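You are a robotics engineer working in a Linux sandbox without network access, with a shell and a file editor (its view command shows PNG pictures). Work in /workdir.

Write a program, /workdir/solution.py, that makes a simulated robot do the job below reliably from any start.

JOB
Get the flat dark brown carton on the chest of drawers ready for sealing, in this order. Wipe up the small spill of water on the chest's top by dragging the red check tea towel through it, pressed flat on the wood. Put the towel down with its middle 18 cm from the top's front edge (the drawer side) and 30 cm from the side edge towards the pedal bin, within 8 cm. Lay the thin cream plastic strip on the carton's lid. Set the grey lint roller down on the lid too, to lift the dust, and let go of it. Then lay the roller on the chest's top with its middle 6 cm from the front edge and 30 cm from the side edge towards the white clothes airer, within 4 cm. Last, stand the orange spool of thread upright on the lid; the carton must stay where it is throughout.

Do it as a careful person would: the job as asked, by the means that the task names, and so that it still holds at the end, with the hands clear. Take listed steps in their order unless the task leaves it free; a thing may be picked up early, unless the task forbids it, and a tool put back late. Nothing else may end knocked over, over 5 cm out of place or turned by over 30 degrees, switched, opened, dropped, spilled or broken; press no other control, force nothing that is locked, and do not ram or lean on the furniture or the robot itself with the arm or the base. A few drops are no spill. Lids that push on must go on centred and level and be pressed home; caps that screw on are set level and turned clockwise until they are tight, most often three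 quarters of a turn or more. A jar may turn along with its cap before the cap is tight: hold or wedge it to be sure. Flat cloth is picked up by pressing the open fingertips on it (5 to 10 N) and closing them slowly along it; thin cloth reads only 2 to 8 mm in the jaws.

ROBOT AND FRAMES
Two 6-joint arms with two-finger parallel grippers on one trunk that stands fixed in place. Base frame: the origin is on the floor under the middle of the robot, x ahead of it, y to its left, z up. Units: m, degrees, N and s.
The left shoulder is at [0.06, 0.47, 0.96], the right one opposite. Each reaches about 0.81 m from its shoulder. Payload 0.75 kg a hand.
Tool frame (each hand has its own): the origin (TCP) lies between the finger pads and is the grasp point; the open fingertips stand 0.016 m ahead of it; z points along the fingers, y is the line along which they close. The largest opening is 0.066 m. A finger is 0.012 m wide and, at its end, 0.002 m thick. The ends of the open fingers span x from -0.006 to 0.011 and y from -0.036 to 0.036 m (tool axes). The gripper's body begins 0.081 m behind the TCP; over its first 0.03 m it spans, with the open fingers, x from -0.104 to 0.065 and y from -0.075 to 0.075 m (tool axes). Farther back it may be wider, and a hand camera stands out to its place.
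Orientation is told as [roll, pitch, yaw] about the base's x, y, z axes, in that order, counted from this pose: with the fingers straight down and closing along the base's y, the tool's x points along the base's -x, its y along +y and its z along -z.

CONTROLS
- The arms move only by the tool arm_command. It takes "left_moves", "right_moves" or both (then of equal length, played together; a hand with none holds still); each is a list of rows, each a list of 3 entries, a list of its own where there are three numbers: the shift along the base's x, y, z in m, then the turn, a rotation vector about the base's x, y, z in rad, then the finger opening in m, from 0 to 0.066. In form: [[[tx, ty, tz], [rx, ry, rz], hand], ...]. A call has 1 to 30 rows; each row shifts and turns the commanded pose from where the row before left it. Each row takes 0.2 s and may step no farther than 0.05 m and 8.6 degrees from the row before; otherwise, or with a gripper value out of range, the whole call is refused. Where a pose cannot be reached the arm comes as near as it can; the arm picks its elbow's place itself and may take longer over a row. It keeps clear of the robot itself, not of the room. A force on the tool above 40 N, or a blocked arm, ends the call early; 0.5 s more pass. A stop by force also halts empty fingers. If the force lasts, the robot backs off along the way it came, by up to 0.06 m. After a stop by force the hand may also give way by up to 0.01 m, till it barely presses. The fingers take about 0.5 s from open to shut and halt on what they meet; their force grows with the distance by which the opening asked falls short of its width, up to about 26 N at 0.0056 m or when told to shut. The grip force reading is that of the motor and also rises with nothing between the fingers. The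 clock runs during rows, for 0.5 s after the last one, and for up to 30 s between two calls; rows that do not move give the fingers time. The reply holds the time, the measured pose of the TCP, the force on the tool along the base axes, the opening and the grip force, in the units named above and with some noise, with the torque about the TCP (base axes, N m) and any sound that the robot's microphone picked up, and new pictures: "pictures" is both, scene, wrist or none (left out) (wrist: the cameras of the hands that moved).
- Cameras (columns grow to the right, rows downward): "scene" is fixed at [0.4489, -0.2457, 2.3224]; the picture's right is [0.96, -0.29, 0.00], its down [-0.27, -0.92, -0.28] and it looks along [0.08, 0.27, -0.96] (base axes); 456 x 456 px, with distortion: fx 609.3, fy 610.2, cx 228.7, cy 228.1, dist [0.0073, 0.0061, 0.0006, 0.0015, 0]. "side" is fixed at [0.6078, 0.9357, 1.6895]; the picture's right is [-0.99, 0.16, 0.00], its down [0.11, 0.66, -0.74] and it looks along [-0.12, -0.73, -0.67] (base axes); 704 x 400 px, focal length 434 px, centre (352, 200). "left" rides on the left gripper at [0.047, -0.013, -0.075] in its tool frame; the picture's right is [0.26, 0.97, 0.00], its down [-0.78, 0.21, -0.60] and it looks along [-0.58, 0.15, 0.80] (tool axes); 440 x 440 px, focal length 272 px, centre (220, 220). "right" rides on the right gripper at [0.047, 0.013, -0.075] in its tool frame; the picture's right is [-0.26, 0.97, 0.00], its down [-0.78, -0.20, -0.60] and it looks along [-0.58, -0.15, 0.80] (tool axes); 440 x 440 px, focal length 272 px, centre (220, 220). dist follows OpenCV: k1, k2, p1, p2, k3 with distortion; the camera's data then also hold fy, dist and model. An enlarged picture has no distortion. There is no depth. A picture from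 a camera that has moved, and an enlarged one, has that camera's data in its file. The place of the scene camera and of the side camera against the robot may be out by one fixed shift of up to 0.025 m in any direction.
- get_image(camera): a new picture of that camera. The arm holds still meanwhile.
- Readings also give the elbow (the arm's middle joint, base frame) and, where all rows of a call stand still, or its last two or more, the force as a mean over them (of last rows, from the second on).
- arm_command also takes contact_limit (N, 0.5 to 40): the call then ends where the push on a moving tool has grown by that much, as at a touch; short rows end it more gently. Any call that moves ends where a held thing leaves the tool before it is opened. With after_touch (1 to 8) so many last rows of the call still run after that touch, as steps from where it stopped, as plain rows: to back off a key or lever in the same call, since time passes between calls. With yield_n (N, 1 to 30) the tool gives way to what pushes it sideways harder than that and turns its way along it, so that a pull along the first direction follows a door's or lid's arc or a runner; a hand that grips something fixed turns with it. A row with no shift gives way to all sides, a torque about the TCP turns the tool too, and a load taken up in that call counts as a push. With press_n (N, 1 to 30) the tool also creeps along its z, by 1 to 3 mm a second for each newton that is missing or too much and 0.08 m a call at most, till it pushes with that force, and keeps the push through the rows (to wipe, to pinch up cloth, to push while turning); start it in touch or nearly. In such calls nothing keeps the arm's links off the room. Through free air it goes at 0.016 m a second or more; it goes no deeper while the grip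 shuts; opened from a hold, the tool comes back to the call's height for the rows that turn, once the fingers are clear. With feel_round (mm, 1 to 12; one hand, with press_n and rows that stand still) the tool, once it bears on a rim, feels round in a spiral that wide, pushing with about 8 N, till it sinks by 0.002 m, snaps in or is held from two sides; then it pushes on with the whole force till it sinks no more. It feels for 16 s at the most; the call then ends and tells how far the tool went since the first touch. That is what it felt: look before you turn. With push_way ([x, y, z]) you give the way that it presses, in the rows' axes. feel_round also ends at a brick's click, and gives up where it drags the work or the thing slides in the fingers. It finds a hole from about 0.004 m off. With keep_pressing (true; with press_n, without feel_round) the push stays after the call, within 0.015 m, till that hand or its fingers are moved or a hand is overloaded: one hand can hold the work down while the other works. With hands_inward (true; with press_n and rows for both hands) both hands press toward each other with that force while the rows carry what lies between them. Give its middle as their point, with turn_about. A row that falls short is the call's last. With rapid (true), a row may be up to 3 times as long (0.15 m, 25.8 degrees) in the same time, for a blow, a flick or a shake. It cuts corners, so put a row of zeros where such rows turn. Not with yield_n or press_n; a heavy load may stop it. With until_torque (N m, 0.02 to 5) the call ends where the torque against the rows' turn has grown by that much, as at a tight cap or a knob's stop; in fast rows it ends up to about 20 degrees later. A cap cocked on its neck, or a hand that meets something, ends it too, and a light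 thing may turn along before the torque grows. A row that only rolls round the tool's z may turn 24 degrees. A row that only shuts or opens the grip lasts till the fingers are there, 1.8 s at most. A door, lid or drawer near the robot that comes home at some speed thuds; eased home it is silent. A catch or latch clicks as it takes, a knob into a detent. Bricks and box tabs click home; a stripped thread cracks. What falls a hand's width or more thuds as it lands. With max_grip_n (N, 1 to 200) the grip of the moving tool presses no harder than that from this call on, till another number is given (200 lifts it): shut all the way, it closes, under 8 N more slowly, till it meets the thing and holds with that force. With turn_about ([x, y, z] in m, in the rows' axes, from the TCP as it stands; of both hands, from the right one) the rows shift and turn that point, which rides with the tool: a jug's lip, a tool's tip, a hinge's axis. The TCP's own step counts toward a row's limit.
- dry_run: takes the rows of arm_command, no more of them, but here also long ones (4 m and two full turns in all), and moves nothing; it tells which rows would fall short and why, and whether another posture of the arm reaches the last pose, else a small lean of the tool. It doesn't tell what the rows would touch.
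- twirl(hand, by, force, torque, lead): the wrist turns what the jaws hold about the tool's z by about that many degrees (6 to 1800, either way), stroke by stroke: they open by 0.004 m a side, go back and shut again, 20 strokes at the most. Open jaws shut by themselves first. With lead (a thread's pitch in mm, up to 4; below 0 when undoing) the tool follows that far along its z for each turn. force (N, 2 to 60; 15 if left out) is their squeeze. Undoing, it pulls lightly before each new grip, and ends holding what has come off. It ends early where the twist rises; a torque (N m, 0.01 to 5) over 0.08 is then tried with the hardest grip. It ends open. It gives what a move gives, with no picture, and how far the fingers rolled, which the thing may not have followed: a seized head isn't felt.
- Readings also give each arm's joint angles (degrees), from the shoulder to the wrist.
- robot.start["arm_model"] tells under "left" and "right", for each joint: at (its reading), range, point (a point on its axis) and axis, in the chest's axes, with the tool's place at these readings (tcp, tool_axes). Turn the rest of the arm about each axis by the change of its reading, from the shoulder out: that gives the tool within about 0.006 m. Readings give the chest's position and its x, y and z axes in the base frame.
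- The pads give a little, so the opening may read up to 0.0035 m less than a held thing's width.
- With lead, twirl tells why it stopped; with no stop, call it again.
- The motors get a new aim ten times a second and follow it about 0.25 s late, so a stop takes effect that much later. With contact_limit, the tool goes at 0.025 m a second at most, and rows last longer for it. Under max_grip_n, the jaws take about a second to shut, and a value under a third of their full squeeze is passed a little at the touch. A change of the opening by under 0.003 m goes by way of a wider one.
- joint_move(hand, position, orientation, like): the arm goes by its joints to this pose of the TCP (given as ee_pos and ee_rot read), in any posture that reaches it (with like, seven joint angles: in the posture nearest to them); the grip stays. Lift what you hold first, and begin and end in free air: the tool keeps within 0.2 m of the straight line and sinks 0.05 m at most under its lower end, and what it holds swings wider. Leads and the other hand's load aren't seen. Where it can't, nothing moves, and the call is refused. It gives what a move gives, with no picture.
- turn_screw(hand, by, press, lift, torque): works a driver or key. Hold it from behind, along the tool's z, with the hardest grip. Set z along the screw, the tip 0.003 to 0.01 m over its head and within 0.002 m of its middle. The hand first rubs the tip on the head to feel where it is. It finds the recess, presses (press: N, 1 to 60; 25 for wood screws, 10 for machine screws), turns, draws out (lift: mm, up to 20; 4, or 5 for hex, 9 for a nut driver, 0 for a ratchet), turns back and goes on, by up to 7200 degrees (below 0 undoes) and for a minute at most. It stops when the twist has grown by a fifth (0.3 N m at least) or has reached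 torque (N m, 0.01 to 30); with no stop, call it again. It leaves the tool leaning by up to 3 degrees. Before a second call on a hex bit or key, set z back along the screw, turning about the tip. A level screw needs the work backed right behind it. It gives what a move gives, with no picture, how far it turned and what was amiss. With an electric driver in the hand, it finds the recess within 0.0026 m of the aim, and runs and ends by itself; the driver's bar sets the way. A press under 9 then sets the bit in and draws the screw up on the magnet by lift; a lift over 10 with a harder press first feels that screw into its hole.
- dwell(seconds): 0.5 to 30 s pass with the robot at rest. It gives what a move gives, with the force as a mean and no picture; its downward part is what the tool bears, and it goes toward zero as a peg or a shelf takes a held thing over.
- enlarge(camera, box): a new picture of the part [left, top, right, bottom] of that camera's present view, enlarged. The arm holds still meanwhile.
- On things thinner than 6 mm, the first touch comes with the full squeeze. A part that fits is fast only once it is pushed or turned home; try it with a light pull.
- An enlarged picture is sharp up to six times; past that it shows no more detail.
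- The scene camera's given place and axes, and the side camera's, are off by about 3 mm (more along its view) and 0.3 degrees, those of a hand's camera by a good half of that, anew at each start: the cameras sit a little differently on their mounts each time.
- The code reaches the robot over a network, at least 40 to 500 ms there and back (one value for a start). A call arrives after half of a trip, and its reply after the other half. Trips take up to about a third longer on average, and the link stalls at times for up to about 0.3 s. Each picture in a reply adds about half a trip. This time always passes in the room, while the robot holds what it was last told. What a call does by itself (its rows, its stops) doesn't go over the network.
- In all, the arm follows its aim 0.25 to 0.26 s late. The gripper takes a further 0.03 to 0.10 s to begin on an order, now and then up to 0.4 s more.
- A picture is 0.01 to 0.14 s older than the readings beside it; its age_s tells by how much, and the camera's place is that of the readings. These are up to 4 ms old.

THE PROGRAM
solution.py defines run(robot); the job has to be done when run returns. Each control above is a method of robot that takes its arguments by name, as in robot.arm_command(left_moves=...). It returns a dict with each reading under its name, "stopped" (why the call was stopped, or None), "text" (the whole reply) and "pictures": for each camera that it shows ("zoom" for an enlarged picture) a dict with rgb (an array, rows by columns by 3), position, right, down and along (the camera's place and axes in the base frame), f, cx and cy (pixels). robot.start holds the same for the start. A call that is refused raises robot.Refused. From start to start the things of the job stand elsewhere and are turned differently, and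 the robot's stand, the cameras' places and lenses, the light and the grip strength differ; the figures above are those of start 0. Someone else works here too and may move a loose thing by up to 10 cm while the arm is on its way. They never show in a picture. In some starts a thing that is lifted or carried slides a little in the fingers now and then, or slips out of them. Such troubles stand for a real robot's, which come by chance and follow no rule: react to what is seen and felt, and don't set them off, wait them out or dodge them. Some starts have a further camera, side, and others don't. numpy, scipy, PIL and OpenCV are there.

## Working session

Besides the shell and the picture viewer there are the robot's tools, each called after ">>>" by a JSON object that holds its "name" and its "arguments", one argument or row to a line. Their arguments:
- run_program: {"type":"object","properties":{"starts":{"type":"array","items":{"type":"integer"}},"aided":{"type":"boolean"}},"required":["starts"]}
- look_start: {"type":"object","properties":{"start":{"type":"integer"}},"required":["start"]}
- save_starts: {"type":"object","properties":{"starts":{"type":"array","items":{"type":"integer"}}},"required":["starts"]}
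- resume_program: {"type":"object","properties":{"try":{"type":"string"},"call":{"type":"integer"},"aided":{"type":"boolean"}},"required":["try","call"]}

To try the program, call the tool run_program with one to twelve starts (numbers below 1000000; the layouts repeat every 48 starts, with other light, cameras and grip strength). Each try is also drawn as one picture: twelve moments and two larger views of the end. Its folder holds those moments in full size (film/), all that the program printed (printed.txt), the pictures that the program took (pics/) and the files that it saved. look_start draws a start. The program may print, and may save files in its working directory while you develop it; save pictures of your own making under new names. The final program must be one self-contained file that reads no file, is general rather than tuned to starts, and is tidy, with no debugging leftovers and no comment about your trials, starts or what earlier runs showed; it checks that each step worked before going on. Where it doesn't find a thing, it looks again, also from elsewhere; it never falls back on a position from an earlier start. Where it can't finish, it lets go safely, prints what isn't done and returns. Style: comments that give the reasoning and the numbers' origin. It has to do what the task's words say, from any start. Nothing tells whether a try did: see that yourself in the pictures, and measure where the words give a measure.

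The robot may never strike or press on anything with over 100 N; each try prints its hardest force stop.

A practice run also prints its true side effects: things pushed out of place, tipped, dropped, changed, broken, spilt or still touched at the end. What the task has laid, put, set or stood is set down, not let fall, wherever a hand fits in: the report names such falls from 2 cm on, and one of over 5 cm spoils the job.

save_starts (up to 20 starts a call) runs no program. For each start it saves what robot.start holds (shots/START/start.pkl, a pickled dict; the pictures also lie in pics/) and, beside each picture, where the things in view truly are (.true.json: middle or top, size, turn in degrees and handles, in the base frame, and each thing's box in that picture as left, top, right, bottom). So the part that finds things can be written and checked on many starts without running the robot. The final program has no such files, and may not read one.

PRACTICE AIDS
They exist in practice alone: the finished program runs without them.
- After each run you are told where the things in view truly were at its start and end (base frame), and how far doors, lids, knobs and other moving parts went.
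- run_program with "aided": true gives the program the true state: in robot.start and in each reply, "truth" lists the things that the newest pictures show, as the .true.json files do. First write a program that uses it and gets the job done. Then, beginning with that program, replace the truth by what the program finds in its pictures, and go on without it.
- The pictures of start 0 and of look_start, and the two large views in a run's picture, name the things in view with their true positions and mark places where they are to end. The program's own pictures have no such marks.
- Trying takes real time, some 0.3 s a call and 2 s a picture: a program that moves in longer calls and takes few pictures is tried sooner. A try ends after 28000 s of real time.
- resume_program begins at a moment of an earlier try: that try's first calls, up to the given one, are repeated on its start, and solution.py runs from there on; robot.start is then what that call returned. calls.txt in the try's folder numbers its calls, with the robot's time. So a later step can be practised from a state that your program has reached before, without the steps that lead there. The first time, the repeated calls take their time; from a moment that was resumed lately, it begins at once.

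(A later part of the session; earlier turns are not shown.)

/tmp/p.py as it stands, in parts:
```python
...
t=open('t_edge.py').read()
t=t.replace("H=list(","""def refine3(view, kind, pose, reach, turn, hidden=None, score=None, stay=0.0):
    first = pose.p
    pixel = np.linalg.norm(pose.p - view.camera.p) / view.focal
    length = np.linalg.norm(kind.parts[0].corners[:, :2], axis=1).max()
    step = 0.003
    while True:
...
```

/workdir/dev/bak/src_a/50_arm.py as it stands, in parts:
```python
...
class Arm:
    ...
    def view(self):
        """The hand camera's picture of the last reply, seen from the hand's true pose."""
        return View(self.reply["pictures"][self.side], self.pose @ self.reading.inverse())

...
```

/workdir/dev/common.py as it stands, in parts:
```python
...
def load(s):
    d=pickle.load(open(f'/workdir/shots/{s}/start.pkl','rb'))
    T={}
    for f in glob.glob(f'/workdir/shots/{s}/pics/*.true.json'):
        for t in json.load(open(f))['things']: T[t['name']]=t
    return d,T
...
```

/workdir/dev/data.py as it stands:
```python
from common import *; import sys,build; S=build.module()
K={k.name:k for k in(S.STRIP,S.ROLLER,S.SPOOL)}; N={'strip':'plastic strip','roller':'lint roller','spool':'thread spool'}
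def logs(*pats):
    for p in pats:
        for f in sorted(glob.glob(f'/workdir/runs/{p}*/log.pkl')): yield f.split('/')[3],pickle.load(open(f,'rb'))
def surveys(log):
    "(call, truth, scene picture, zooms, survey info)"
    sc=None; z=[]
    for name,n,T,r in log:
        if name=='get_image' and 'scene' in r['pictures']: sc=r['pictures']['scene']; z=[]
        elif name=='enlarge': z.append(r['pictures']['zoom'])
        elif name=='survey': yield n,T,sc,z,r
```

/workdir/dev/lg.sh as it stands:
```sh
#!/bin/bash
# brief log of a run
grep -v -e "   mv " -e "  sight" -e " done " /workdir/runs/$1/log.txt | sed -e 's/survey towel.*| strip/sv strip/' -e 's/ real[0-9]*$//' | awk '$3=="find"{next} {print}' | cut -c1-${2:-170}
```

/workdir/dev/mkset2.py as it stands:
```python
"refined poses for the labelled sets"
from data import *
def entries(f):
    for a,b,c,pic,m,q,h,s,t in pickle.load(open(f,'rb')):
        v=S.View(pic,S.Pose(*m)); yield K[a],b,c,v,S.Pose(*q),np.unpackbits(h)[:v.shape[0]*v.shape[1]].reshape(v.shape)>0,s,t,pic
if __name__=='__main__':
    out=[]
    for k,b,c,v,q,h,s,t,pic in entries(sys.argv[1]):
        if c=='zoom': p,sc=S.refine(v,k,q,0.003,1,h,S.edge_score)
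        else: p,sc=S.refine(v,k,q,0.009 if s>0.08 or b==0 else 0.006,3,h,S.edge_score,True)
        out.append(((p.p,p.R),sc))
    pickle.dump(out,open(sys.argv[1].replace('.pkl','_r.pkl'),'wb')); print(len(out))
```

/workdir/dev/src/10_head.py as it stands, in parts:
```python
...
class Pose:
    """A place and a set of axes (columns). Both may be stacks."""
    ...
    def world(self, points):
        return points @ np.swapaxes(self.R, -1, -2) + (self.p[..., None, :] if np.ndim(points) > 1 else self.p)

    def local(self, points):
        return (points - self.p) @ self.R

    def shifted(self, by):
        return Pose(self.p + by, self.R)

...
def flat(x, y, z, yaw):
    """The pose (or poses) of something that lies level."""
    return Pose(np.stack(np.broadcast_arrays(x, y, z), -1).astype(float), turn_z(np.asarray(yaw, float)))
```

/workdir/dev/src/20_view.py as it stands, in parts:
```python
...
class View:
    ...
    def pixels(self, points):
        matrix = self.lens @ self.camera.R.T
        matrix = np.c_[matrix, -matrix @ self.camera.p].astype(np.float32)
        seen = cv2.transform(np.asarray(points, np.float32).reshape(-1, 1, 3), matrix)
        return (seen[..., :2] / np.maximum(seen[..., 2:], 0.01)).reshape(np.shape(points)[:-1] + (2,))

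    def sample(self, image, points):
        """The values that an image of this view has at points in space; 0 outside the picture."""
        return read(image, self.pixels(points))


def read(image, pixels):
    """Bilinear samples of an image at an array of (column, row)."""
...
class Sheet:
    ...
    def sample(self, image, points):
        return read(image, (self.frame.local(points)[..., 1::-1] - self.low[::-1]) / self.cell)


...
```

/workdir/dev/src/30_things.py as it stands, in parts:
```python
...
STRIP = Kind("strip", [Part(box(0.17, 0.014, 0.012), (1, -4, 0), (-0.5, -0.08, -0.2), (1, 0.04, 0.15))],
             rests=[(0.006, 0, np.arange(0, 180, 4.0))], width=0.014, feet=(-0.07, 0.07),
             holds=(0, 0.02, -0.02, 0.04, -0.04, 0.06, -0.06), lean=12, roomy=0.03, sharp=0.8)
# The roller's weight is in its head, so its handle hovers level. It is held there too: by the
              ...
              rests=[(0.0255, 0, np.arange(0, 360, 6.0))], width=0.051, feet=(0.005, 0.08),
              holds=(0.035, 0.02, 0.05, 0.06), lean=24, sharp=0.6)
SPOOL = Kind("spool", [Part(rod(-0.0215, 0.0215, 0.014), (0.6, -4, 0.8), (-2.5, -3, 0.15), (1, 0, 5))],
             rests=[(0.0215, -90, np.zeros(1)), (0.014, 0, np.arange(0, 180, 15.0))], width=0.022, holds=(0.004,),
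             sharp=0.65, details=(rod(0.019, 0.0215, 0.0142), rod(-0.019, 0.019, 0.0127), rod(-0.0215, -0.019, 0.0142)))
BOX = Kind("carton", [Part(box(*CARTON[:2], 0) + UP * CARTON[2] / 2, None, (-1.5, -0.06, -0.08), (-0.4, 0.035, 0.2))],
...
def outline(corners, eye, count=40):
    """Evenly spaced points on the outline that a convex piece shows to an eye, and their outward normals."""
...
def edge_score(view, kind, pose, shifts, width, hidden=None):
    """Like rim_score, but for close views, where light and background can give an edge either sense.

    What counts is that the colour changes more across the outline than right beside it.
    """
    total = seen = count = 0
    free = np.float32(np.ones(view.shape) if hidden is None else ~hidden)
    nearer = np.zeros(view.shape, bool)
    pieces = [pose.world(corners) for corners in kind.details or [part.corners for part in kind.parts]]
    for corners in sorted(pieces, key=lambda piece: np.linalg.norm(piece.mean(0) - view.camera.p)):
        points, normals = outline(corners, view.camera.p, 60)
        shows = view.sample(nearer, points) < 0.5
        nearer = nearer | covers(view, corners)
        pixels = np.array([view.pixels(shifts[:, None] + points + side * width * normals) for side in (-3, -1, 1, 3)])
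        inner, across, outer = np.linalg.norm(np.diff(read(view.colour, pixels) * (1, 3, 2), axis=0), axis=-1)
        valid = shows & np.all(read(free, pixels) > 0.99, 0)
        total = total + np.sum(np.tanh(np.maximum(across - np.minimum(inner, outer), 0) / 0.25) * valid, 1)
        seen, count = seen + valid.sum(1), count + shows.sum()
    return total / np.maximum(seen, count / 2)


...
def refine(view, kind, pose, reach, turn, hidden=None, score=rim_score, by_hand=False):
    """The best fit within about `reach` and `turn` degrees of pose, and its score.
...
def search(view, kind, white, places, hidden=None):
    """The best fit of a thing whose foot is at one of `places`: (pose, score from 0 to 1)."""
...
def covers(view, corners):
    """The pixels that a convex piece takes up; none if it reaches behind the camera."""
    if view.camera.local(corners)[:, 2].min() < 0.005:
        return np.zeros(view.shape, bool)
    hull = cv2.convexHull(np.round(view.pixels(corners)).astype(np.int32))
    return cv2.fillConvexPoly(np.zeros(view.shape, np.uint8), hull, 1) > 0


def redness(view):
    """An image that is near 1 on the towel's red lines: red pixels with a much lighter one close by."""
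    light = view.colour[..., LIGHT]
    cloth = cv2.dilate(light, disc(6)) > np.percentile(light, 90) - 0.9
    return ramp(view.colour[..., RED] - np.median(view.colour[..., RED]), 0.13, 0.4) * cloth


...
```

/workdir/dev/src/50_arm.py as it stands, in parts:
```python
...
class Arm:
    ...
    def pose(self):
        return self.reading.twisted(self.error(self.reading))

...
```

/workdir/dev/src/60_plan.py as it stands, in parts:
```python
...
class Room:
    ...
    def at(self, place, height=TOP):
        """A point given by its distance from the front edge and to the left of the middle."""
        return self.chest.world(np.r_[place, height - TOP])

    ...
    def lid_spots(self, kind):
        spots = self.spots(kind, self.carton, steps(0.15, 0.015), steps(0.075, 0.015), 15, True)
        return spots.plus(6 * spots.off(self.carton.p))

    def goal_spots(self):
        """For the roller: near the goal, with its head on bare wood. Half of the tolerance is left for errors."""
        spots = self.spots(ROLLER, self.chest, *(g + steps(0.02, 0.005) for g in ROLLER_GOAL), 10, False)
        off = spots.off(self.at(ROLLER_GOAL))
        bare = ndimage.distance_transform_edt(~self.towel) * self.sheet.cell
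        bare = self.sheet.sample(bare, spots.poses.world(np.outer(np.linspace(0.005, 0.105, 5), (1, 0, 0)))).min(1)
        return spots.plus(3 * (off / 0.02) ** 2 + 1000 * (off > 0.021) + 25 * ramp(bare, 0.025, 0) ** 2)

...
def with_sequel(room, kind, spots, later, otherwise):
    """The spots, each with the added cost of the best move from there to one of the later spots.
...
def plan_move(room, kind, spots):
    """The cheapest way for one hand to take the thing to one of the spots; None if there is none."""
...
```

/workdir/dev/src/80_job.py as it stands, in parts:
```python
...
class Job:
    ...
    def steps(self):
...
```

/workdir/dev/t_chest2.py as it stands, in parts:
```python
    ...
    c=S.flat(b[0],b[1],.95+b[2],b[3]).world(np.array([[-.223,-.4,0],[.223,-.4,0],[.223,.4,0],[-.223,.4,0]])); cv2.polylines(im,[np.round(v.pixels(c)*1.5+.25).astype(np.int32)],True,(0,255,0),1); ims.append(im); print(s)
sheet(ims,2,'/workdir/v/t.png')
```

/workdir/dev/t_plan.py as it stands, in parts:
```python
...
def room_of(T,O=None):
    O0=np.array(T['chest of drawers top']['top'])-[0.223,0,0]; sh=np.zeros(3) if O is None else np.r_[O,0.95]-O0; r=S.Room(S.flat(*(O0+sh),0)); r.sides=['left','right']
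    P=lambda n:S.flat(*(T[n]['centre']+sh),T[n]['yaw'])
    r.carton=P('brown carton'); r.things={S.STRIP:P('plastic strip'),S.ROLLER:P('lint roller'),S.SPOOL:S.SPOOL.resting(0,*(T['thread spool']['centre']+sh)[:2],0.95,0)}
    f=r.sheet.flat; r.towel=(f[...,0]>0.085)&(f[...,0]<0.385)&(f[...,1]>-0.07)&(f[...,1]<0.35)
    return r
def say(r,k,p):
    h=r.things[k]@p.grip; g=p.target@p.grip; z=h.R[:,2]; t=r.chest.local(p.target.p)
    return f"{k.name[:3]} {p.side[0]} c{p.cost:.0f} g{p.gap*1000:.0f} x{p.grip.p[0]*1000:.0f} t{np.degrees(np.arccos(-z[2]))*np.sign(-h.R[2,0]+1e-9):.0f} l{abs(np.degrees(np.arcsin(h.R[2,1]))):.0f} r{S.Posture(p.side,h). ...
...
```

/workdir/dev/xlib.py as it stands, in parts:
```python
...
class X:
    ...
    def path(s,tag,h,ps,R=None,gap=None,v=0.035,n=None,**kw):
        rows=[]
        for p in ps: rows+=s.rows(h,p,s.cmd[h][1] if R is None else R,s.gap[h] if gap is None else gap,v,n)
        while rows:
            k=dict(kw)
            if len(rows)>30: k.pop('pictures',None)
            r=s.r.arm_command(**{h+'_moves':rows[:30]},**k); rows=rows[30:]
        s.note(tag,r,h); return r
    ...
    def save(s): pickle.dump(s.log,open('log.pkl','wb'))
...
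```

```bash
cd /workdir/dev; cat > t_score.py <<'E'
from mkset2 import *
def load_all():
    E=[]
    for f in('setA','setB'):
        for e,(p,sc) in zip(entries(f+'.pkl'),pickle.load(open(f+'_r.pkl','rb'))): E.append(list(e)+[S.Pose(*p),sc])
    return E
def report(E,scores,show=4):
    for cam in('zoom','hover'):
        for k in K.values():
            pos=np.sort([s for e,s in zip(E,scores) if e[0] is k and e[2]==cam and e[1]]); neg=np.sort([s for e,s in zip(E,scores) if e[0] is k and e[2]==cam and not e[1]])[::-1]
            print(cam,k.name,len(pos),'pos',pos[:show].round(2),f'p10 {np.percentile(pos,10):.2f} med {np.median(pos):.2f}','|',len(neg),'neg',neg[:show].round(2),f'p90 {np.percentile(neg,90):.2f}' if len(neg) else '')
if __name__=='__main__':
    E=load_all(); report(E,[e[-1] for e in E],6)
    tiles=[]
    for cam in('zoom','hover'):
      for k in K.values():
        for lab in(1,0):
          sel=sorted([e for e in E if e[0] is k and e[2]==cam and e[1]==lab],key=lambda e:e[-1]*(1 if lab else -1))[:3]
          for e in sel:
            im=e[8]['rgb'].copy()
            for part in k.parts:
                pts,_=S.outline(e[9].world(part.corners),e[3].camera.p,40)
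                for x,y in e[3].pixels(pts): cv2.circle(im,(int(x),int(y)),1,(0,255,0),-1)
            im=cv2.resize(im,(300,300)); cv2.putText(im,f'{lab} {e[-1]:.2f} {e[7][4:]}',(2,14),0,0.45,(255,255,0),1); tiles.append(im)
          tiles+=[np.zeros((300,300,3),np.uint8)]*(3-len(sel))
    from PIL import Image
    Image.fromarray(np.vstack([np.hstack(tiles[i:i+6]) for i in range(0,len(tiles),6)])).save('/workdir/v/t.png')
E
python t_score.py
```

```text
zoom strip 45 pos [0.72 0.72 0.72 0.79 0.79 0.79] p10 0.79 med 0.88 | 172 neg [0.95 0.9  0.85 0.84 0.7  0.67] p90 0.58
zoom roller 68 pos [0.52 0.53 0.55 0.56 0.65 0.67] p10 0.70 med 0.83 | 167 neg [0.65 0.62 0.61 0.6  0.59 0.59] p90 0.54
zoom spool 4 pos [0.82 0.84 0.86 0.92] p10 0.83 med 0.85 | 2 neg [0.45 0.31] p90 0.43
hover strip 63 pos [0.39 0.45 0.67 0.8  0.83 0.83] p10 0.84 med 0.94 | 126 neg [0.96 0.92 0.92 0.83 0.82 0.81] p90 0.76
hover roller 149 pos [0.51 0.52 0.56 0.59 0.59 0.59] p10 0.61 med 0.74 | 298 neg [0.67 0.65 0.62 0.6  0.6  0.6 ] p90 0.48
hover spool 42 pos [0.78 0.78 0.79 0.81 0.81 0.82] p10 0.81 med 0.85 | 84 neg [0.82 0.76 0.53 0.52 0.51 0.51] p90 0.44
```

View /workdir/v/t.png

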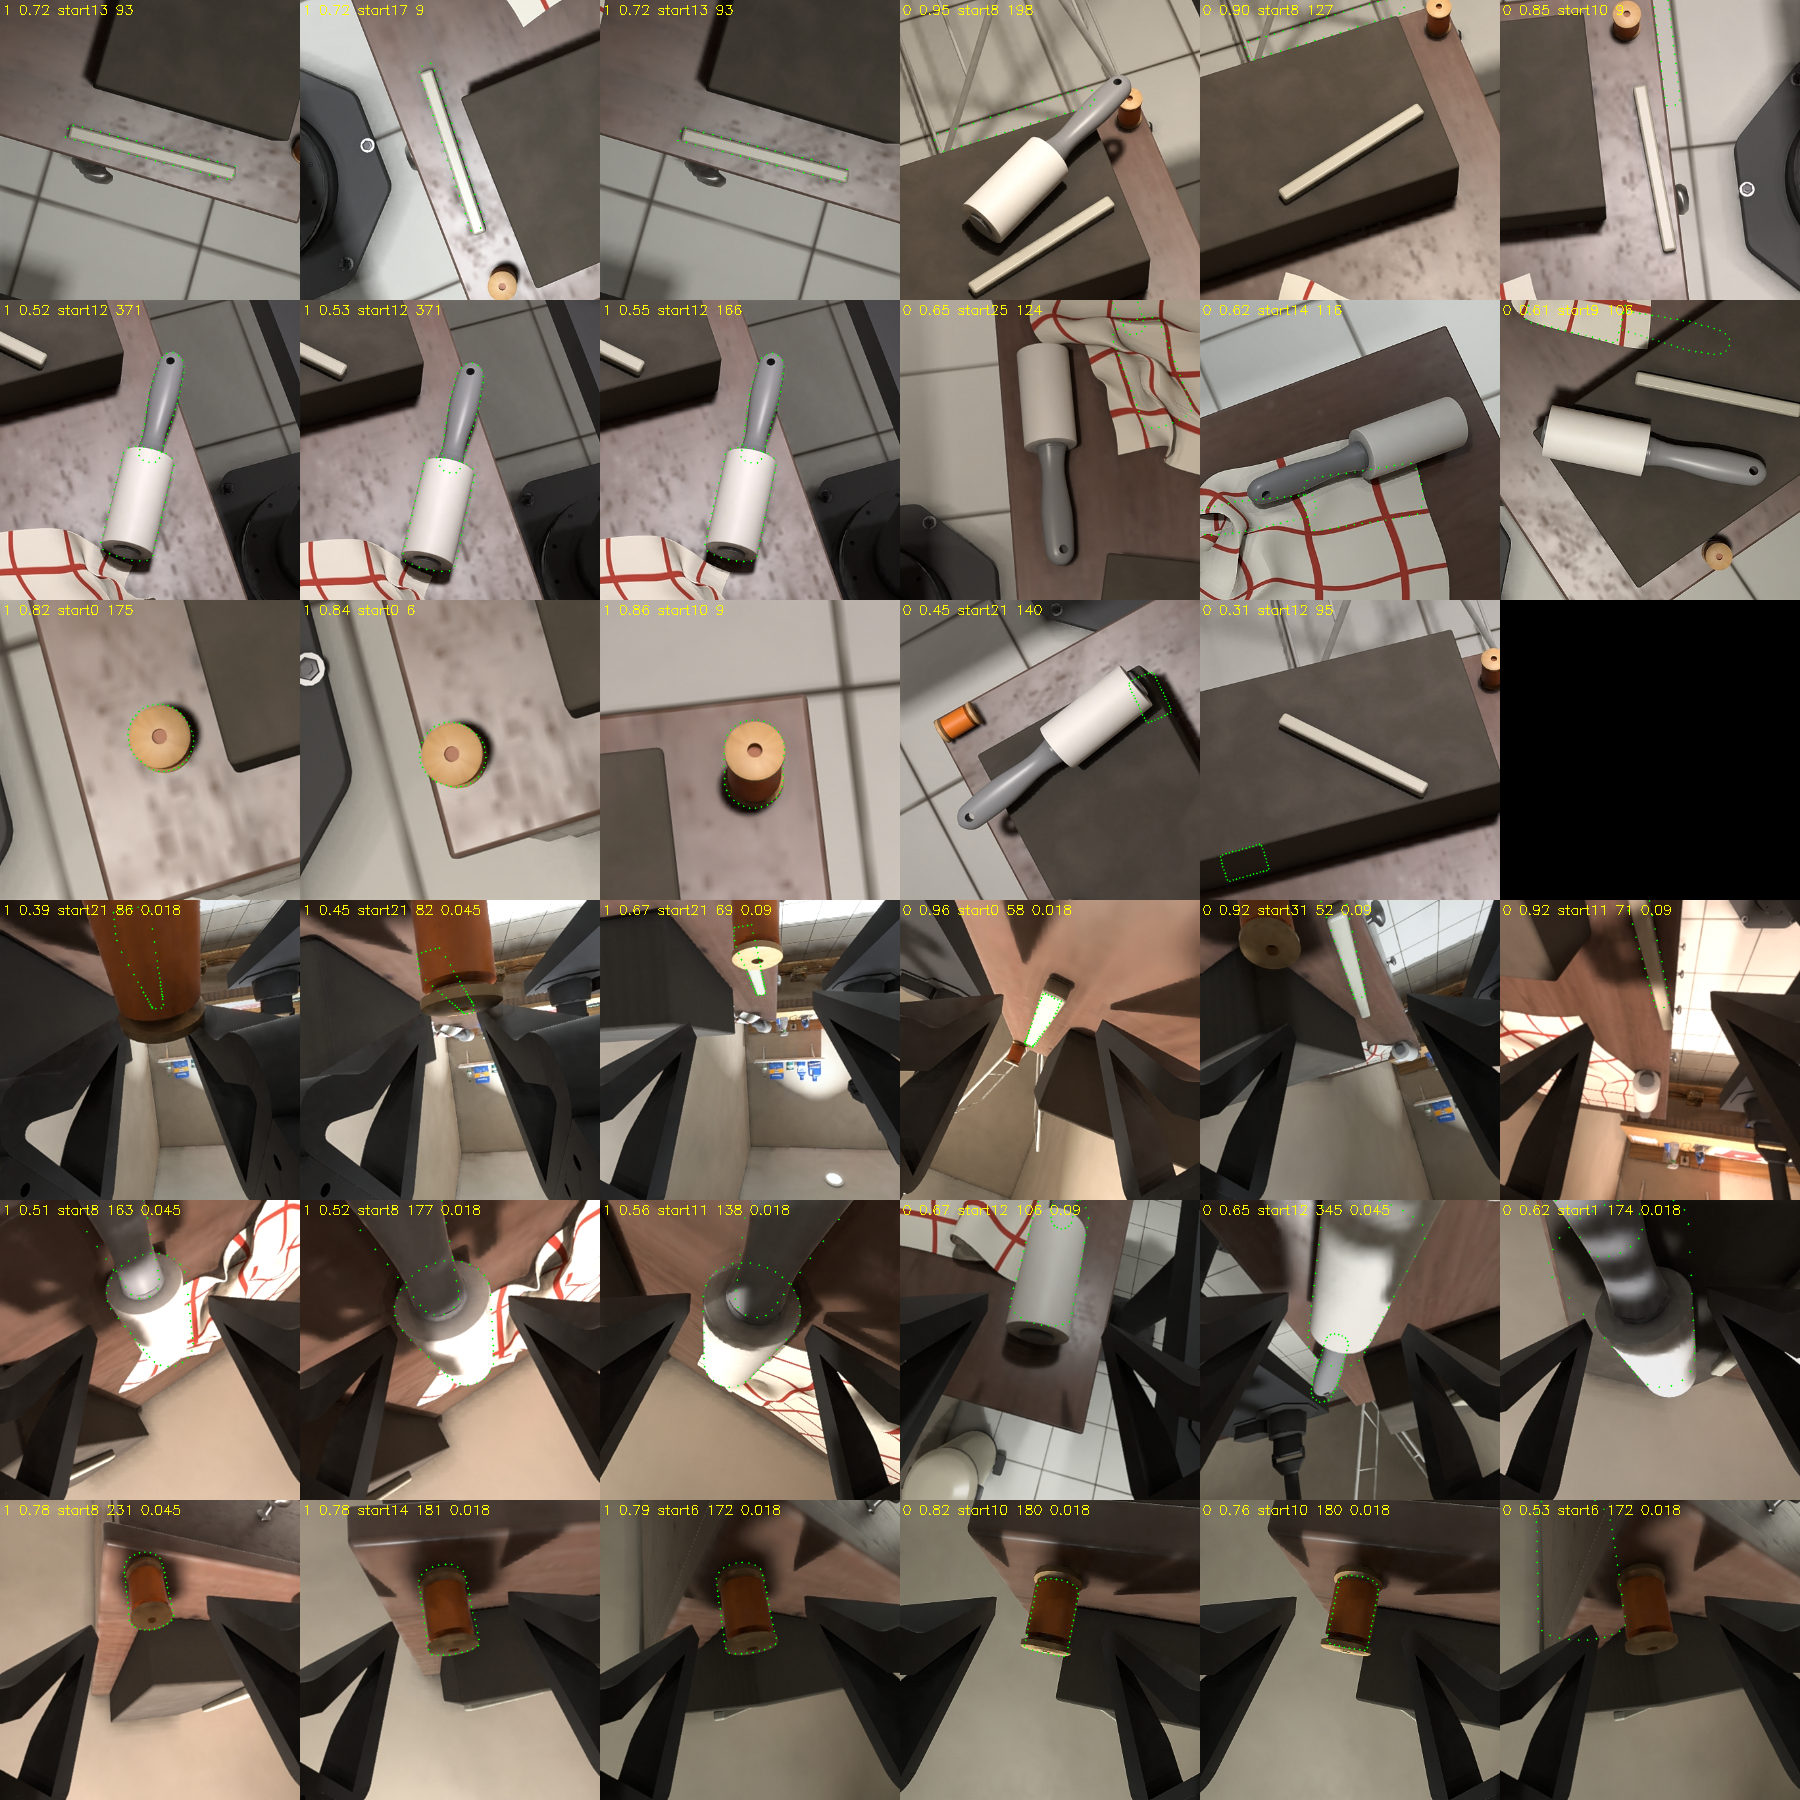

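```bash
cd /workdir/dev; cat > t_score2.py <<'E'
from t_score import *
def probes(view,kind,pose,width,hidden):
    free=np.float32(~hidden); nearer=np.zeros(view.shape,bool); out=[]
    pieces=[pose.world(c) for c in kind.details or [p.corners for p in kind.parts]]
    for c in sorted(pieces,key=lambda p:np.linalg.norm(p.mean(0)-view.camera.p)):
        pts,nor=S.outline(c,view.camera.p,60); shows=view.sample(nearer,pts)<0.5; nearer=nearer|S.covers(view,c)
        px=np.array([view.pixels(pts+s*width*nor) for s in(-3,-1,1,3)])
        out.append((S.read(view.colour,px),shows,np.all(S.read(free,px)>0.99,0),S.read(S.redness(view),px),nor))
    return [np.concatenate([o[i] for o in out],1 if i in(0,3) else 0) for i in range(5)]
E=load_all(); P=[]
for e in E:
    k,b,c,v,q,h,s,t,pic,p,sc=e; w=max(0.00075,1.5*np.linalg.norm(p.p-v.camera.p)/v.focal)
    P.append((k.name,b,c,s,t,sc,probes(v,k,p,w,h)))
pickle.dump(P,open('probes.pkl','wb'))
E
python t_score2.py; cat > t_score3.py <<'E'
import pickle,numpy as np
P=pickle.load(open('probes.pkl','rb'))
def rep(name,f):
    print(name)
    sc=np.array([f(p) for p in P])
    for cam in('zoom','hover'):
        for k in('strip','roller','spool'):
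            m=np.array([p[0]==k and p[2]==cam and not (cam=='hover' and 'start21' in p[4] and k=='strip') for p in P]); l=np.array([p[1]==1 for p in P])
            pos,neg=np.sort(sc[m&l]),np.sort(sc[m&~l])[::-1]
            print('  ',cam,k,pos[:4].round(2),f'p10 {np.percentile(pos,10):.2f} med {np.median(pos):.2f} |',neg[:4].round(2),f'p90 {np.percentile(neg,90):.2f}')
def mk(fn,floor=(0.85,0.5),red=False):
    def f(p):
        col,shows,ok,r,nor=p[6]; i,a,o=np.linalg.norm(np.diff(col*(1,3,2),axis=0),axis=-1); valid=shows&ok
        g=fn(i,a,o)
        if red: g=g*(r[1]<0.5)
        return np.sum(g*valid)/max(valid.sum(),shows.sum()*floor[p[2]=='hover'])
    return f
if __name__=='__main__':
  rep('cur',mk(lambda i,a,o:np.tanh(np.maximum(a-np.minimum(i,o),0)/0.25)))
  rep('0.12',mk(lambda i,a,o:np.tanh(np.maximum(a-np.minimum(i,o),0)/0.12)))
  rep('2x .12',mk(lambda i,a,o:np.tanh(np.maximum(a-2*np.minimum(i,o),0)/0.12)))
  rep('ratio',mk(lambda i,a,o:np.maximum(a-np.minimum(i,o),0)/(a+0.05)))
  rep('inner .12',mk(lambda i,a,o:np.tanh(np.maximum(a-1.5*i,0)/0.12)))
E
python t_score3.py
```

```text
cur
   zoom strip [0.72 0.72 0.72 0.79] p10 0.79 med 0.88 | [0.9  0.86 0.68 0.62] p90 0.51
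   zoom roller [0.52 0.53 0.55 0.56] p10 0.70 med 0.83 | [0.58 0.55 0.5  0.5 ] p90 0.45
   zoom spool [0.82 0.85 0.86 0.92] p10 0.83 med 0.85 | [0.43 0.32] p90 0.42
   hover strip [0.8  0.83 0.83 0.84] p10 0.85 med 0.94 | [0.95 0.91 0.9  0.83] p90 0.77
   hover roller [0.5  0.53 0.55 0.59] p10 0.61 med 0.73 | [0.66 0.65 0.61 0.6 ] p90 0.47
   hover spool [0.78 0.78 0.79 0.81] p10 0.81 med 0.85 | [0.82 0.75 0.53 0.52] p90 0.43
0.12
   zoom strip [0.86 0.91 0.91 0.92] p10 0.93 med 0.98 | [0.93 0.88 0.73 0.71] p90 0.56
   zoom roller [0.74 0.74 0.74 0.75] p10 0.82 med 0.91 | [0.63 0.6  0.58 0.57] p90 0.51
   zoom spool [0.84 0.88 0.88 0.94] p10 0.85 med 0.88 | [0.52 0.45] p90 0.52
   hover strip [0.88 0.92 0.93 0.93] p10 0.94 med 0.99 | [0.99 0.94 0.93 0.9 ] p90 0.84
   hover roller [0.62 0.63 0.64 0.69] p10 0.70 med 0.83 | [0.78 0.72 0.71 0.67] p90 0.58
   hover spool [0.86 0.87 0.87 0.87] p10 0.88 med 0.91 | [0.87 0.84 0.67 0.61] p90 0.56
2x .12
   zoom strip [0.74 0.77 0.77 0.77] p10 0.80 med 0.93 | [0.92 0.88 0.7  0.69] p90 0.51
   zoom roller [0.5  0.5  0.58 0.59] p10 0.70 med 0.83 | [0.58 0.55 0.53 0.5 ] p90 0.44
   zoom spool [0.77 0.77 0.78 0.81] p10 0.77 med 0.78 | [0.4  0.25] p90 0.39
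   hover strip [0.73 0.81 0.82 0.85] p10 0.87 med 0.95 | [0.95 0.92 0.9  0.83] p90 0.77
   hover roller [0.5  0.53 0.54 0.55] p10 0.59 med 0.73 | [0.69 0.65 0.58 0.58] p90 0.45
   hover spool [0.65 0.66 0.67 0.67] p10 0.68 med 0.76 | [0.78 0.57 0.52 0.51] p90 0.39
ratio
   zoom strip [0.6  0.64 0.65 0.65] p10 0.66 med 0.72 | [0.79 0.75 0.59 0.59] p90 0.50
   zoom roller [0.51 0.51 0.55 0.55] p10 0.63 med 0.70 | [0.55 0.53 0.5  0.49] p90 0.44
   zoom spool [0.69 0.7  0.72 0.73] p10 0.69 med 0.71 | [0.38 0.33] p90 0.38
   hover strip [0.66 0.69 0.69 0.7 ] p10 0.70 med 0.77 | [0.77 0.73 0.7  0.69] p90 0.67
   hover roller [0.5  0.51 0.51 0.53] p10 0.56 med 0.65 | [0.63 0.58 0.56 0.55] p90 0.46
   hover spool [0.56 0.58 0.58 0.61] p10 0.61 med 0.64 | [0.66 0.52 0.49 0.46] p90 0.41
inner .12
   zoom strip [0.01 0.02 0.03 0.03] p10 0.03 med 0.27 | [0.92 0.88 0.71 0.68] p90 0.45
   zoom roller [0.22 0.22 0.23 0.28] p10 0.54 med 0.76 | [0.54 0.47 0.47 0.46] p90 0.38
   zoom spool [0.6  0.62 0.63 0.66] p10 0.61 med 0.63 | [0.36 0.24] p90 0.35
   hover strip [0.15 0.16 0.23 0.23] p10 0.32 med 0.58 | [0.9  0.72 0.7  0.7 ] p90 0.61
   hover roller [0.43 0.43 0.46 0.47] p10 0.50 med 0.67 | [0.67 0.57 0.54 0.53] p90 0.38
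   hover spool [0.34 0.41 0.41 0.42] p10 0.43 med 0.57 | [0.6  0.6  0.46 0.37] p90 0.31
```

```bash
cd /workdir/dev; python - <<'E'
from t_score3 import *
f=mk(lambda i,a,o:np.tanh(np.maximum(a-np.minimum(i,o),0)/0.12))
for k in('strip','roller','spool'):
    L=[(f(p),p[3],p[1],p[4]) for p in P if p[0]==k and p[2]=='zoom']
    print(k,'true search',np.sort([l[1] for l in L if l[2]])[:8].round(2))
    print('  false',[(round(l[0],2),round(float(l[1]),2),l[3][4:]) for l in sorted(L,reverse=True) if not l[2]][:8])
    print('  false search',np.sort([l[1] for l in L if not l[2]])[::-1][:8].round(2))
E
python - <<'E'
import sys; sys.path.insert(0,'/workdir/dev'); import os; os.chdir('/workdir/dev')
from t_score import *
E=load_all(); tiles=[]
sel=sorted([e for e in E if e[0] is S.STRIP and e[2]=='zoom' and e[1]==0],key=lambda e:-e[-1])[:3]
for e in sel:
    im=e[8]['rgb'].copy(); im[e[5]]//=2
    pts,_=S.outline(e[9].world(S.STRIP.parts[0].corners),e[3].camera.p,40)
    for x,y in e[3].pixels(pts): cv2.circle(im,(int(x),int(y)),1,(0,255,0),-1)
    tiles.append(im); print(e[9].p)
from PIL import Image
Image.fromarray(np.hstack(tiles)).save('/workdir/v/t.png')
E
```

```text
strip true search [0.33 0.35 0.36 0.37 0.4  0.4  0.41 0.42]
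  false [(np.float64(0.93), 0.58, 'start8 127'), (np.float64(0.88), 0.63, 'start8 198'), (np.float64(0.73), 0.22, 'start31 88'), (np.float64(0.71), 0.53, 'start8 253'), (np.float64(0.68), 0.49, 'start10 9'), (np.float64(0.65), 0.35, 'start12 95'), (np.float64(0.64), 0.24, 'start31 6'), (np.float64(0.64), 0.24, 'start25 6')]
  false search [0.63 0.58 0.53 0.51 0.51 0.5  0.5  0.5 ]
roller true search [0.26 0.26 0.27 0.27 0.27 0.27 0.29 0.32]
  false [(np.float64(0.63), 0.3, 'start13 9'), (np.float64(0.6), 0.31, 'start17 9'), (np.float64(0.58), 0.2, 'start7 6'), (np.float64(0.57), 0.24, 'start14 6'), (np.float64(0.56), 0.21, 'start25 6'), (np.float64(0.56), 0.28, 'start17 62'), (np.float64(0.54), 0.22, 'start12 292'), (np.float64(0.54), 0.21, 'start12 166')]
  false search [0.31 0.31 0.3  0.3  0.28 0.28 0.26 0.25]
spool true search [0.57 0.64 0.67 0.71]
  false [(np.float64(0.52), 0.11, 'start21 140'), (np.float64(0.45), 0.18, 'start12 95')]
  false search [0.18 0.11]
[ 0.5164652  -0.24375968  1.031     ]
[ 0.5164652  -0.24375968  1.031     ]
[ 0.40237168 -0.02363867  0.956     ]
```

View /workdir/v/t.png

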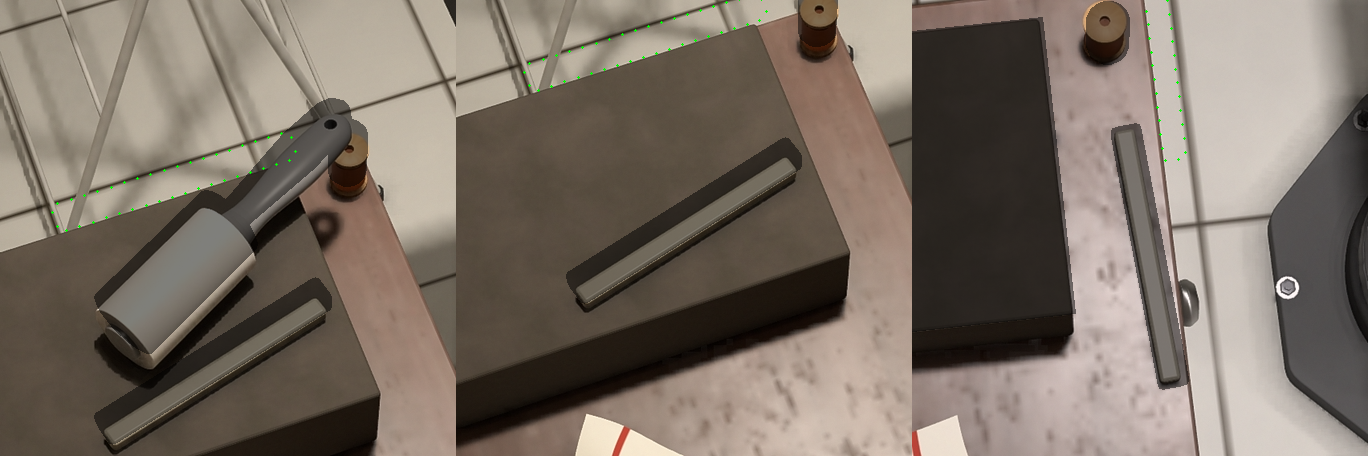

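```bash
cd /workdir/dev; python - <<'E'
p='src/30_things.py'; t=open(p).read()
t=t.replace("np.minimum(inner, outer), 0) / 0.25)","np.minimum(inner, outer), 0) / 0.12)")
t=t.replace("roomy=0.03, sharp=0.8)","roomy=0.03, sharp=0.82)").replace("lean=24, sharp=0.6)","lean=24, sharp=0.68)").replace("sharp=0.65, details","sharp=0.75, details")
open(p,'w').write(t)
E
cat > t_close.py <<'E'
from mkset2 import *
out=[]
for k,b,c,v,q,h,s,t,pic in entries(sys.argv[1]):
    if c!='hover': continue
    pose,score=S.refine(v,k,q,0.009 if s>0.08 or b else 0.003,3,h,S.edge_score,True)
    along=np.outer(S.steps(0.1,0.004),pose.R[:,0]*(1,1,0))
    rival=pose.shifted(along[np.argmax(S.edge_score(v,k,pose,along,0.003,h))])
    rival,better=S.refine(v,k,rival,0.006,3,h,S.edge_score,True)
    if b: true=pose
    out.append((k.name,b,s,t,score,better,np.linalg.norm(rival.p-pose.p),true.local(pose.p)))
pickle.dump(out,open(sys.argv[1].replace('.pkl','_c.pkl'),'wb'))
E
(timeout 570 python t_close.py setA.pkl &  timeout 570 python t_close.py setB.pkl; wait)
python - <<'E'
import pickle,numpy as np
L=pickle.load(open('/workdir/dev/setA_c.pkl','rb'))+pickle.load(open('/workdir/dev/setB_c.pkl','rb'))
for k,thr in(('strip',.78),('roller',.64),('spool',.71)):
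    T=[l for l in L if l[0]==k and l[1]]; F=[l for l in L if l[0]==k and not l[1]]
    print(k,len(T),'true low',np.sort([l[4] for l in T])[:10].round(2))
    print('  true rivals',[(l[3][4:],round(l[5]-l[4],2),round(l[6]*1000)) for l in T if l[5]>l[4]+0.02 and l[6]>0.008])
    for l in sorted(F,key=lambda l:-l[4]):
        if l[4]>thr: print('  false',l[3][4:],f'{l[4]:.2f} {l[5]-l[4]:+.2f}@{l[6]*1000:.0f}',(l[7]*1000).round())
E
```

```text
strip 63 true low [0.58 0.59 0.73 0.92 0.92 0.93 0.93 0.94 0.94 0.94]
  true rivals [('start13 69 0.09', np.float64(0.03), 57), ('start21 69 0.09', np.float64(0.06), 8), ('start21 82 0.045', np.float64(0.11), 31), ('start31 55 0.045', np.float64(0.05), 14)]
  false start31 52 0.09 0.95 +0.03@57 [-63.  -0.   1.]
  false start11 71 0.09 0.95 +0.04@38 [-38.  -1.   0.]
  false start31 69 0.018 0.90 +0.09@27 [32. -1. -3.]
  false start1 52 0.09 0.90 +0.10@48 [-47.  -0.  -2.]
  false start26 56 0.045 0.88 +0.11@35 [-35.   0.  -1.]
  false start26 58 0.018 0.88 +0.11@31 [-31.   1.  -2.]
  false start1 55 0.045 0.88 +0.07@46 [-48.   1.   2.]
  false start31 69 0.018 0.87 -0.02@53 [-35.  13.  -4.]
  false start31 101 0.018 0.86 +0.13@40 [-38.  -0.  -1.]
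  false start8 69 0.09 0.85 +0.10@48 [53. -0.  1.]
  false start31 95 0.09 0.85 -0.01@0 [ 7. 42. -2.]
  false start31 98 0.045 0.84 +0.13@81 [-68.   0.  -1.]
  false start13 107 0.09 0.83 -0.02@19 [-1. 33.  1.]
  false start0 58 0.018 0.83 +0.17@47 [-49.   1.  -1.]
  false start2 52 0.09 0.82 +0.17@27 [32. -0. -1.]
  false start8 101 0.09 0.82 +0.17@36 [39. -2. -2.]
  false start13 107 0.09 0.82 +0.18@29 [-32.  -1.  -1.]
  false start8 69 0.09 0.80 +0.07@94 [13. 49.  1.]
  false start31 55 0.045 0.78 -0.07@47 [-33.  13.  -0.]
  false start31 55 0.045 0.78 +0.22@31 [44. -3. -2.]
roller 149 true low [0.6  0.62 0.62 0.62 0.62 0.67 0.67 0.68 0.69 0.7 ]
  true rivals [('start21 118 0.018', np.float64(0.29), 9), ('start12 135 0.09', np.float64(0.08), 8)]
  false start12 106 0.09 0.78 +0.14@19 [-19.   1.  -1.]
  false start8 205 0.018 0.70 +0.07@29 [-30.  -0.   2.]
  false start9 109 0.09 0.68 +0.12@13 [-25.  -0.  -4.]
  false start21 118 0.018 0.67 +0.02@6 [ -7. -25.  -3.]
  false start14 119 0.09 0.66 +0.13@20 [-20.  -5.  -2.]
  false start10 97 0.09 0.66 +0.24@23 [-24.   1.   2.]
  false start6 138 0.09 0.65 +0.31@28 [-30.   3.  -3.]
  false start12 345 0.045 0.65 +0.32@30 [-30.  -1.   1.]
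  false start11 164 0.045 0.65 +0.22@24 [25. -0. -2.]
  false start1 174 0.018 0.65 +0.08@25 [-37.   2.   4.]
spool 42 true low [0.84 0.86 0.86 0.88 0.89 0.89 0.89 0.89 0.89 0.89]
  true rivals []
  false start10 180 0.018 0.86 +0.01@2 [ -2.  -3. -17.]
```

```bash
cd /workdir/dev; ./lg.sh 014_start11 150 | grep -e plan -e HITCH -e " sv " | cut -c1-150 | sed -n 3,30p; python - <<'E'
import re,glob,numpy as np
first=[];later=[]
for f in sorted(glob.glob('/workdir/runs/01[34]*/log.txt')):
    L=open(f).read().splitlines(); seq=[]; on=False
    for l in L:
        if ' hover ' in l or '  at off' in l:
            if on and seq:
                if ' 45 ' in l.split('hover')[-1][:12]: seq=seq[1:]
                first.append((seq[0],f[14:26],l[:30])); later+= [(s,f[14:26],l[:30]) for s in seq[1:]]
            on='hover' in l; seq=[]
        elif 'HITCH' in l: on=False
        elif ' mv ' in l and 'e[' in l: seq.append(np.linalg.norm(list(map(int,re.search(r'e\[(.*?)\]',l).group(1).split()))))
for X in(first,later): print(len(X),np.percentile([x[0] for x in X],[50,90,97]).round(1),[(round(x[0]),x[1],x[2]) for x in sorted(X,reverse=True)[:6]])
E
```

```text
 68 121.0 sv strip [20 -140 6]y-79.0 t0 | roller [47 180 26]y-95.0 t0 | spool [26 -381 21]y37.0 t0
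 68 121.0 plan strip right  c11 g34 x-5 t19 l12 r0.51/0.53 >[98 -259 81] y87
 99 164.5 sv strip [101 -258 81]y-93.0 t0 | roller [47 180 26]y-95.0 t0 | spool [26 -381 21]y37.0 t0
 99 164.5 plan roller left RELAY c24 g66 x20 t31 l8 r0.49/0.55 >[50 -20 25] y0
130 221.9 sv strip [101 -258 81]y-93.0 t0 | roller [48 -21 26]y-1.0 t0 | spool [26 -381 21]y37.0 t0
130 221.9 plan roller left RELAY c22 g65 x16 t38 l24 r0.50/0.52 >[50 -40 25] y0
158 271.7 sv strip [101 -258 81]y-93.0 t0 | roller [51 -43 26]y-1.0 t3 | spool [26 -381 21]y37.0 t0
158 271.7 plan roller left RELAY c23 g65 x16 t38 l24 r0.52/0.52 >[50 -40 25] y0
170 301.9 HITCH the roller is not in the hand
179 311.7 sv strip [101 -258 81]y-93.0 t0 | roller [52 -62 26]y5.0 t18 | spool [26 -381 21]y37.0 t0
179 311.7 plan roller left RELAY c24 g65 x17 t34 l24 r0.55/0.55 >[50 -40 25] y30
209 363.6 sv strip [101 -258 81]y-93.0 t0 | roller [51 -45 26]y30.0 t18 | spool [26 -381 21]y37.0 t0
209 363.6 plan roller left RELAY c24 g65 x18 t31 l24 r0.55/0.55 >[50 -40 25] y30
240 412.1 sv strip [101 -258 81]y-93.0 t0 | roller [52 -43 26]y30.0 t18 | spool [26 -381 21]y37.0 t0
240 412.1 plan roller left RELAY c24 g65 x18 t31 l24 r0.55/0.55 >[50 -40 25] y30
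271 462.6 sv strip [101 -258 81]y-93.0 t0 | roller [52 -45 26]y30.0 t18 | spool [26 -381 21]y37.0 t0
271 462.6 plan roller left RELAY c24 g65 x18 t31 l24 r0.55/0.55 >[50 -40 25] y30
305 518.7 sv strip [101 -258 81]y-93.0 t0 | roller [52 -46 26]y31.0 t19 | spool [26 -381 21]y37.0 t0
260 [1.7 5.2 7.9] [(17, '014_start21/', ' 86 186.3   hover strip 18 0.3'), (16, '014_start11/', '282 492.7   hover roller 18 0.'), (15, '014_start21/', ' 89 190.5   at off(tool) [-3 -'), (10, '014_start21/', '118 236.7   hover roller 18 0.'), (10, '013_start13/', '168 280.1   hover roller 45 0.'), (9, '014_start25/', '159 300.1   hover roller 45 0.')]
60 [3.  5.1 8.4] [(19, '014_start21/', ' 86 186.3   hover strip 18 0.3'), (18, '014_start21/', ' 86 186.3   hover strip 18 0.3'), (5, '014_start11/', '109 194.3   hover roller 18 0.'), (5, '014_start31/', '104 151.7   at off(tool) [-4 -'), (5, '014_start31/', '104 151.7   at off(tool) [-4 -'), (5, '014_start11/', '279 489.5   hover roller 45 0.')]
```

```bash
cd /workdir/dev; cat > t_dbg.py <<'E'
from t_plan import *
import t_plan; t_plan.VERB=True
def put(r,k,u,v,z,yaw): r.things[k]=S.flat(*r.at((u/1000,v/1000),0.95+z/1000),yaw)
d,T=load(11); r=room_of(T); put(r,S.STRIP,101,-258,81,87); put(r,S.ROLLER,48,-21,25.5,-1)
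fin=S.with_sequel(r,S.ROLLER,r.lid_spots(S.ROLLER),r.goal_spots(),40)
print(len(fin.cost),np.sort(fin.cost)[:5])
cc=S.carrying_cost; L=[]
def spy(*a): c=cc(*a); L.append((a[2],round(c))); return c
S.carrying_cost=spy
p=S.plan_move(r,S.ROLLER,fin); print(p and say(r,S.ROLLER,p)); print(L[:12],len(L))
E
python t_dbg.py
```

```text
1831 [7.63922973 8.0958335  8.15949626 8.30068685 8.4059009 ]
None
[('right', 658), ('right', 658), ('right', 658), ('right', 658), ('right', 656), ('right', 655), ('right', 655), ('right', 656), ('right', 655), ('right', 655), ('right', 655), ('right', 655)] 40
```

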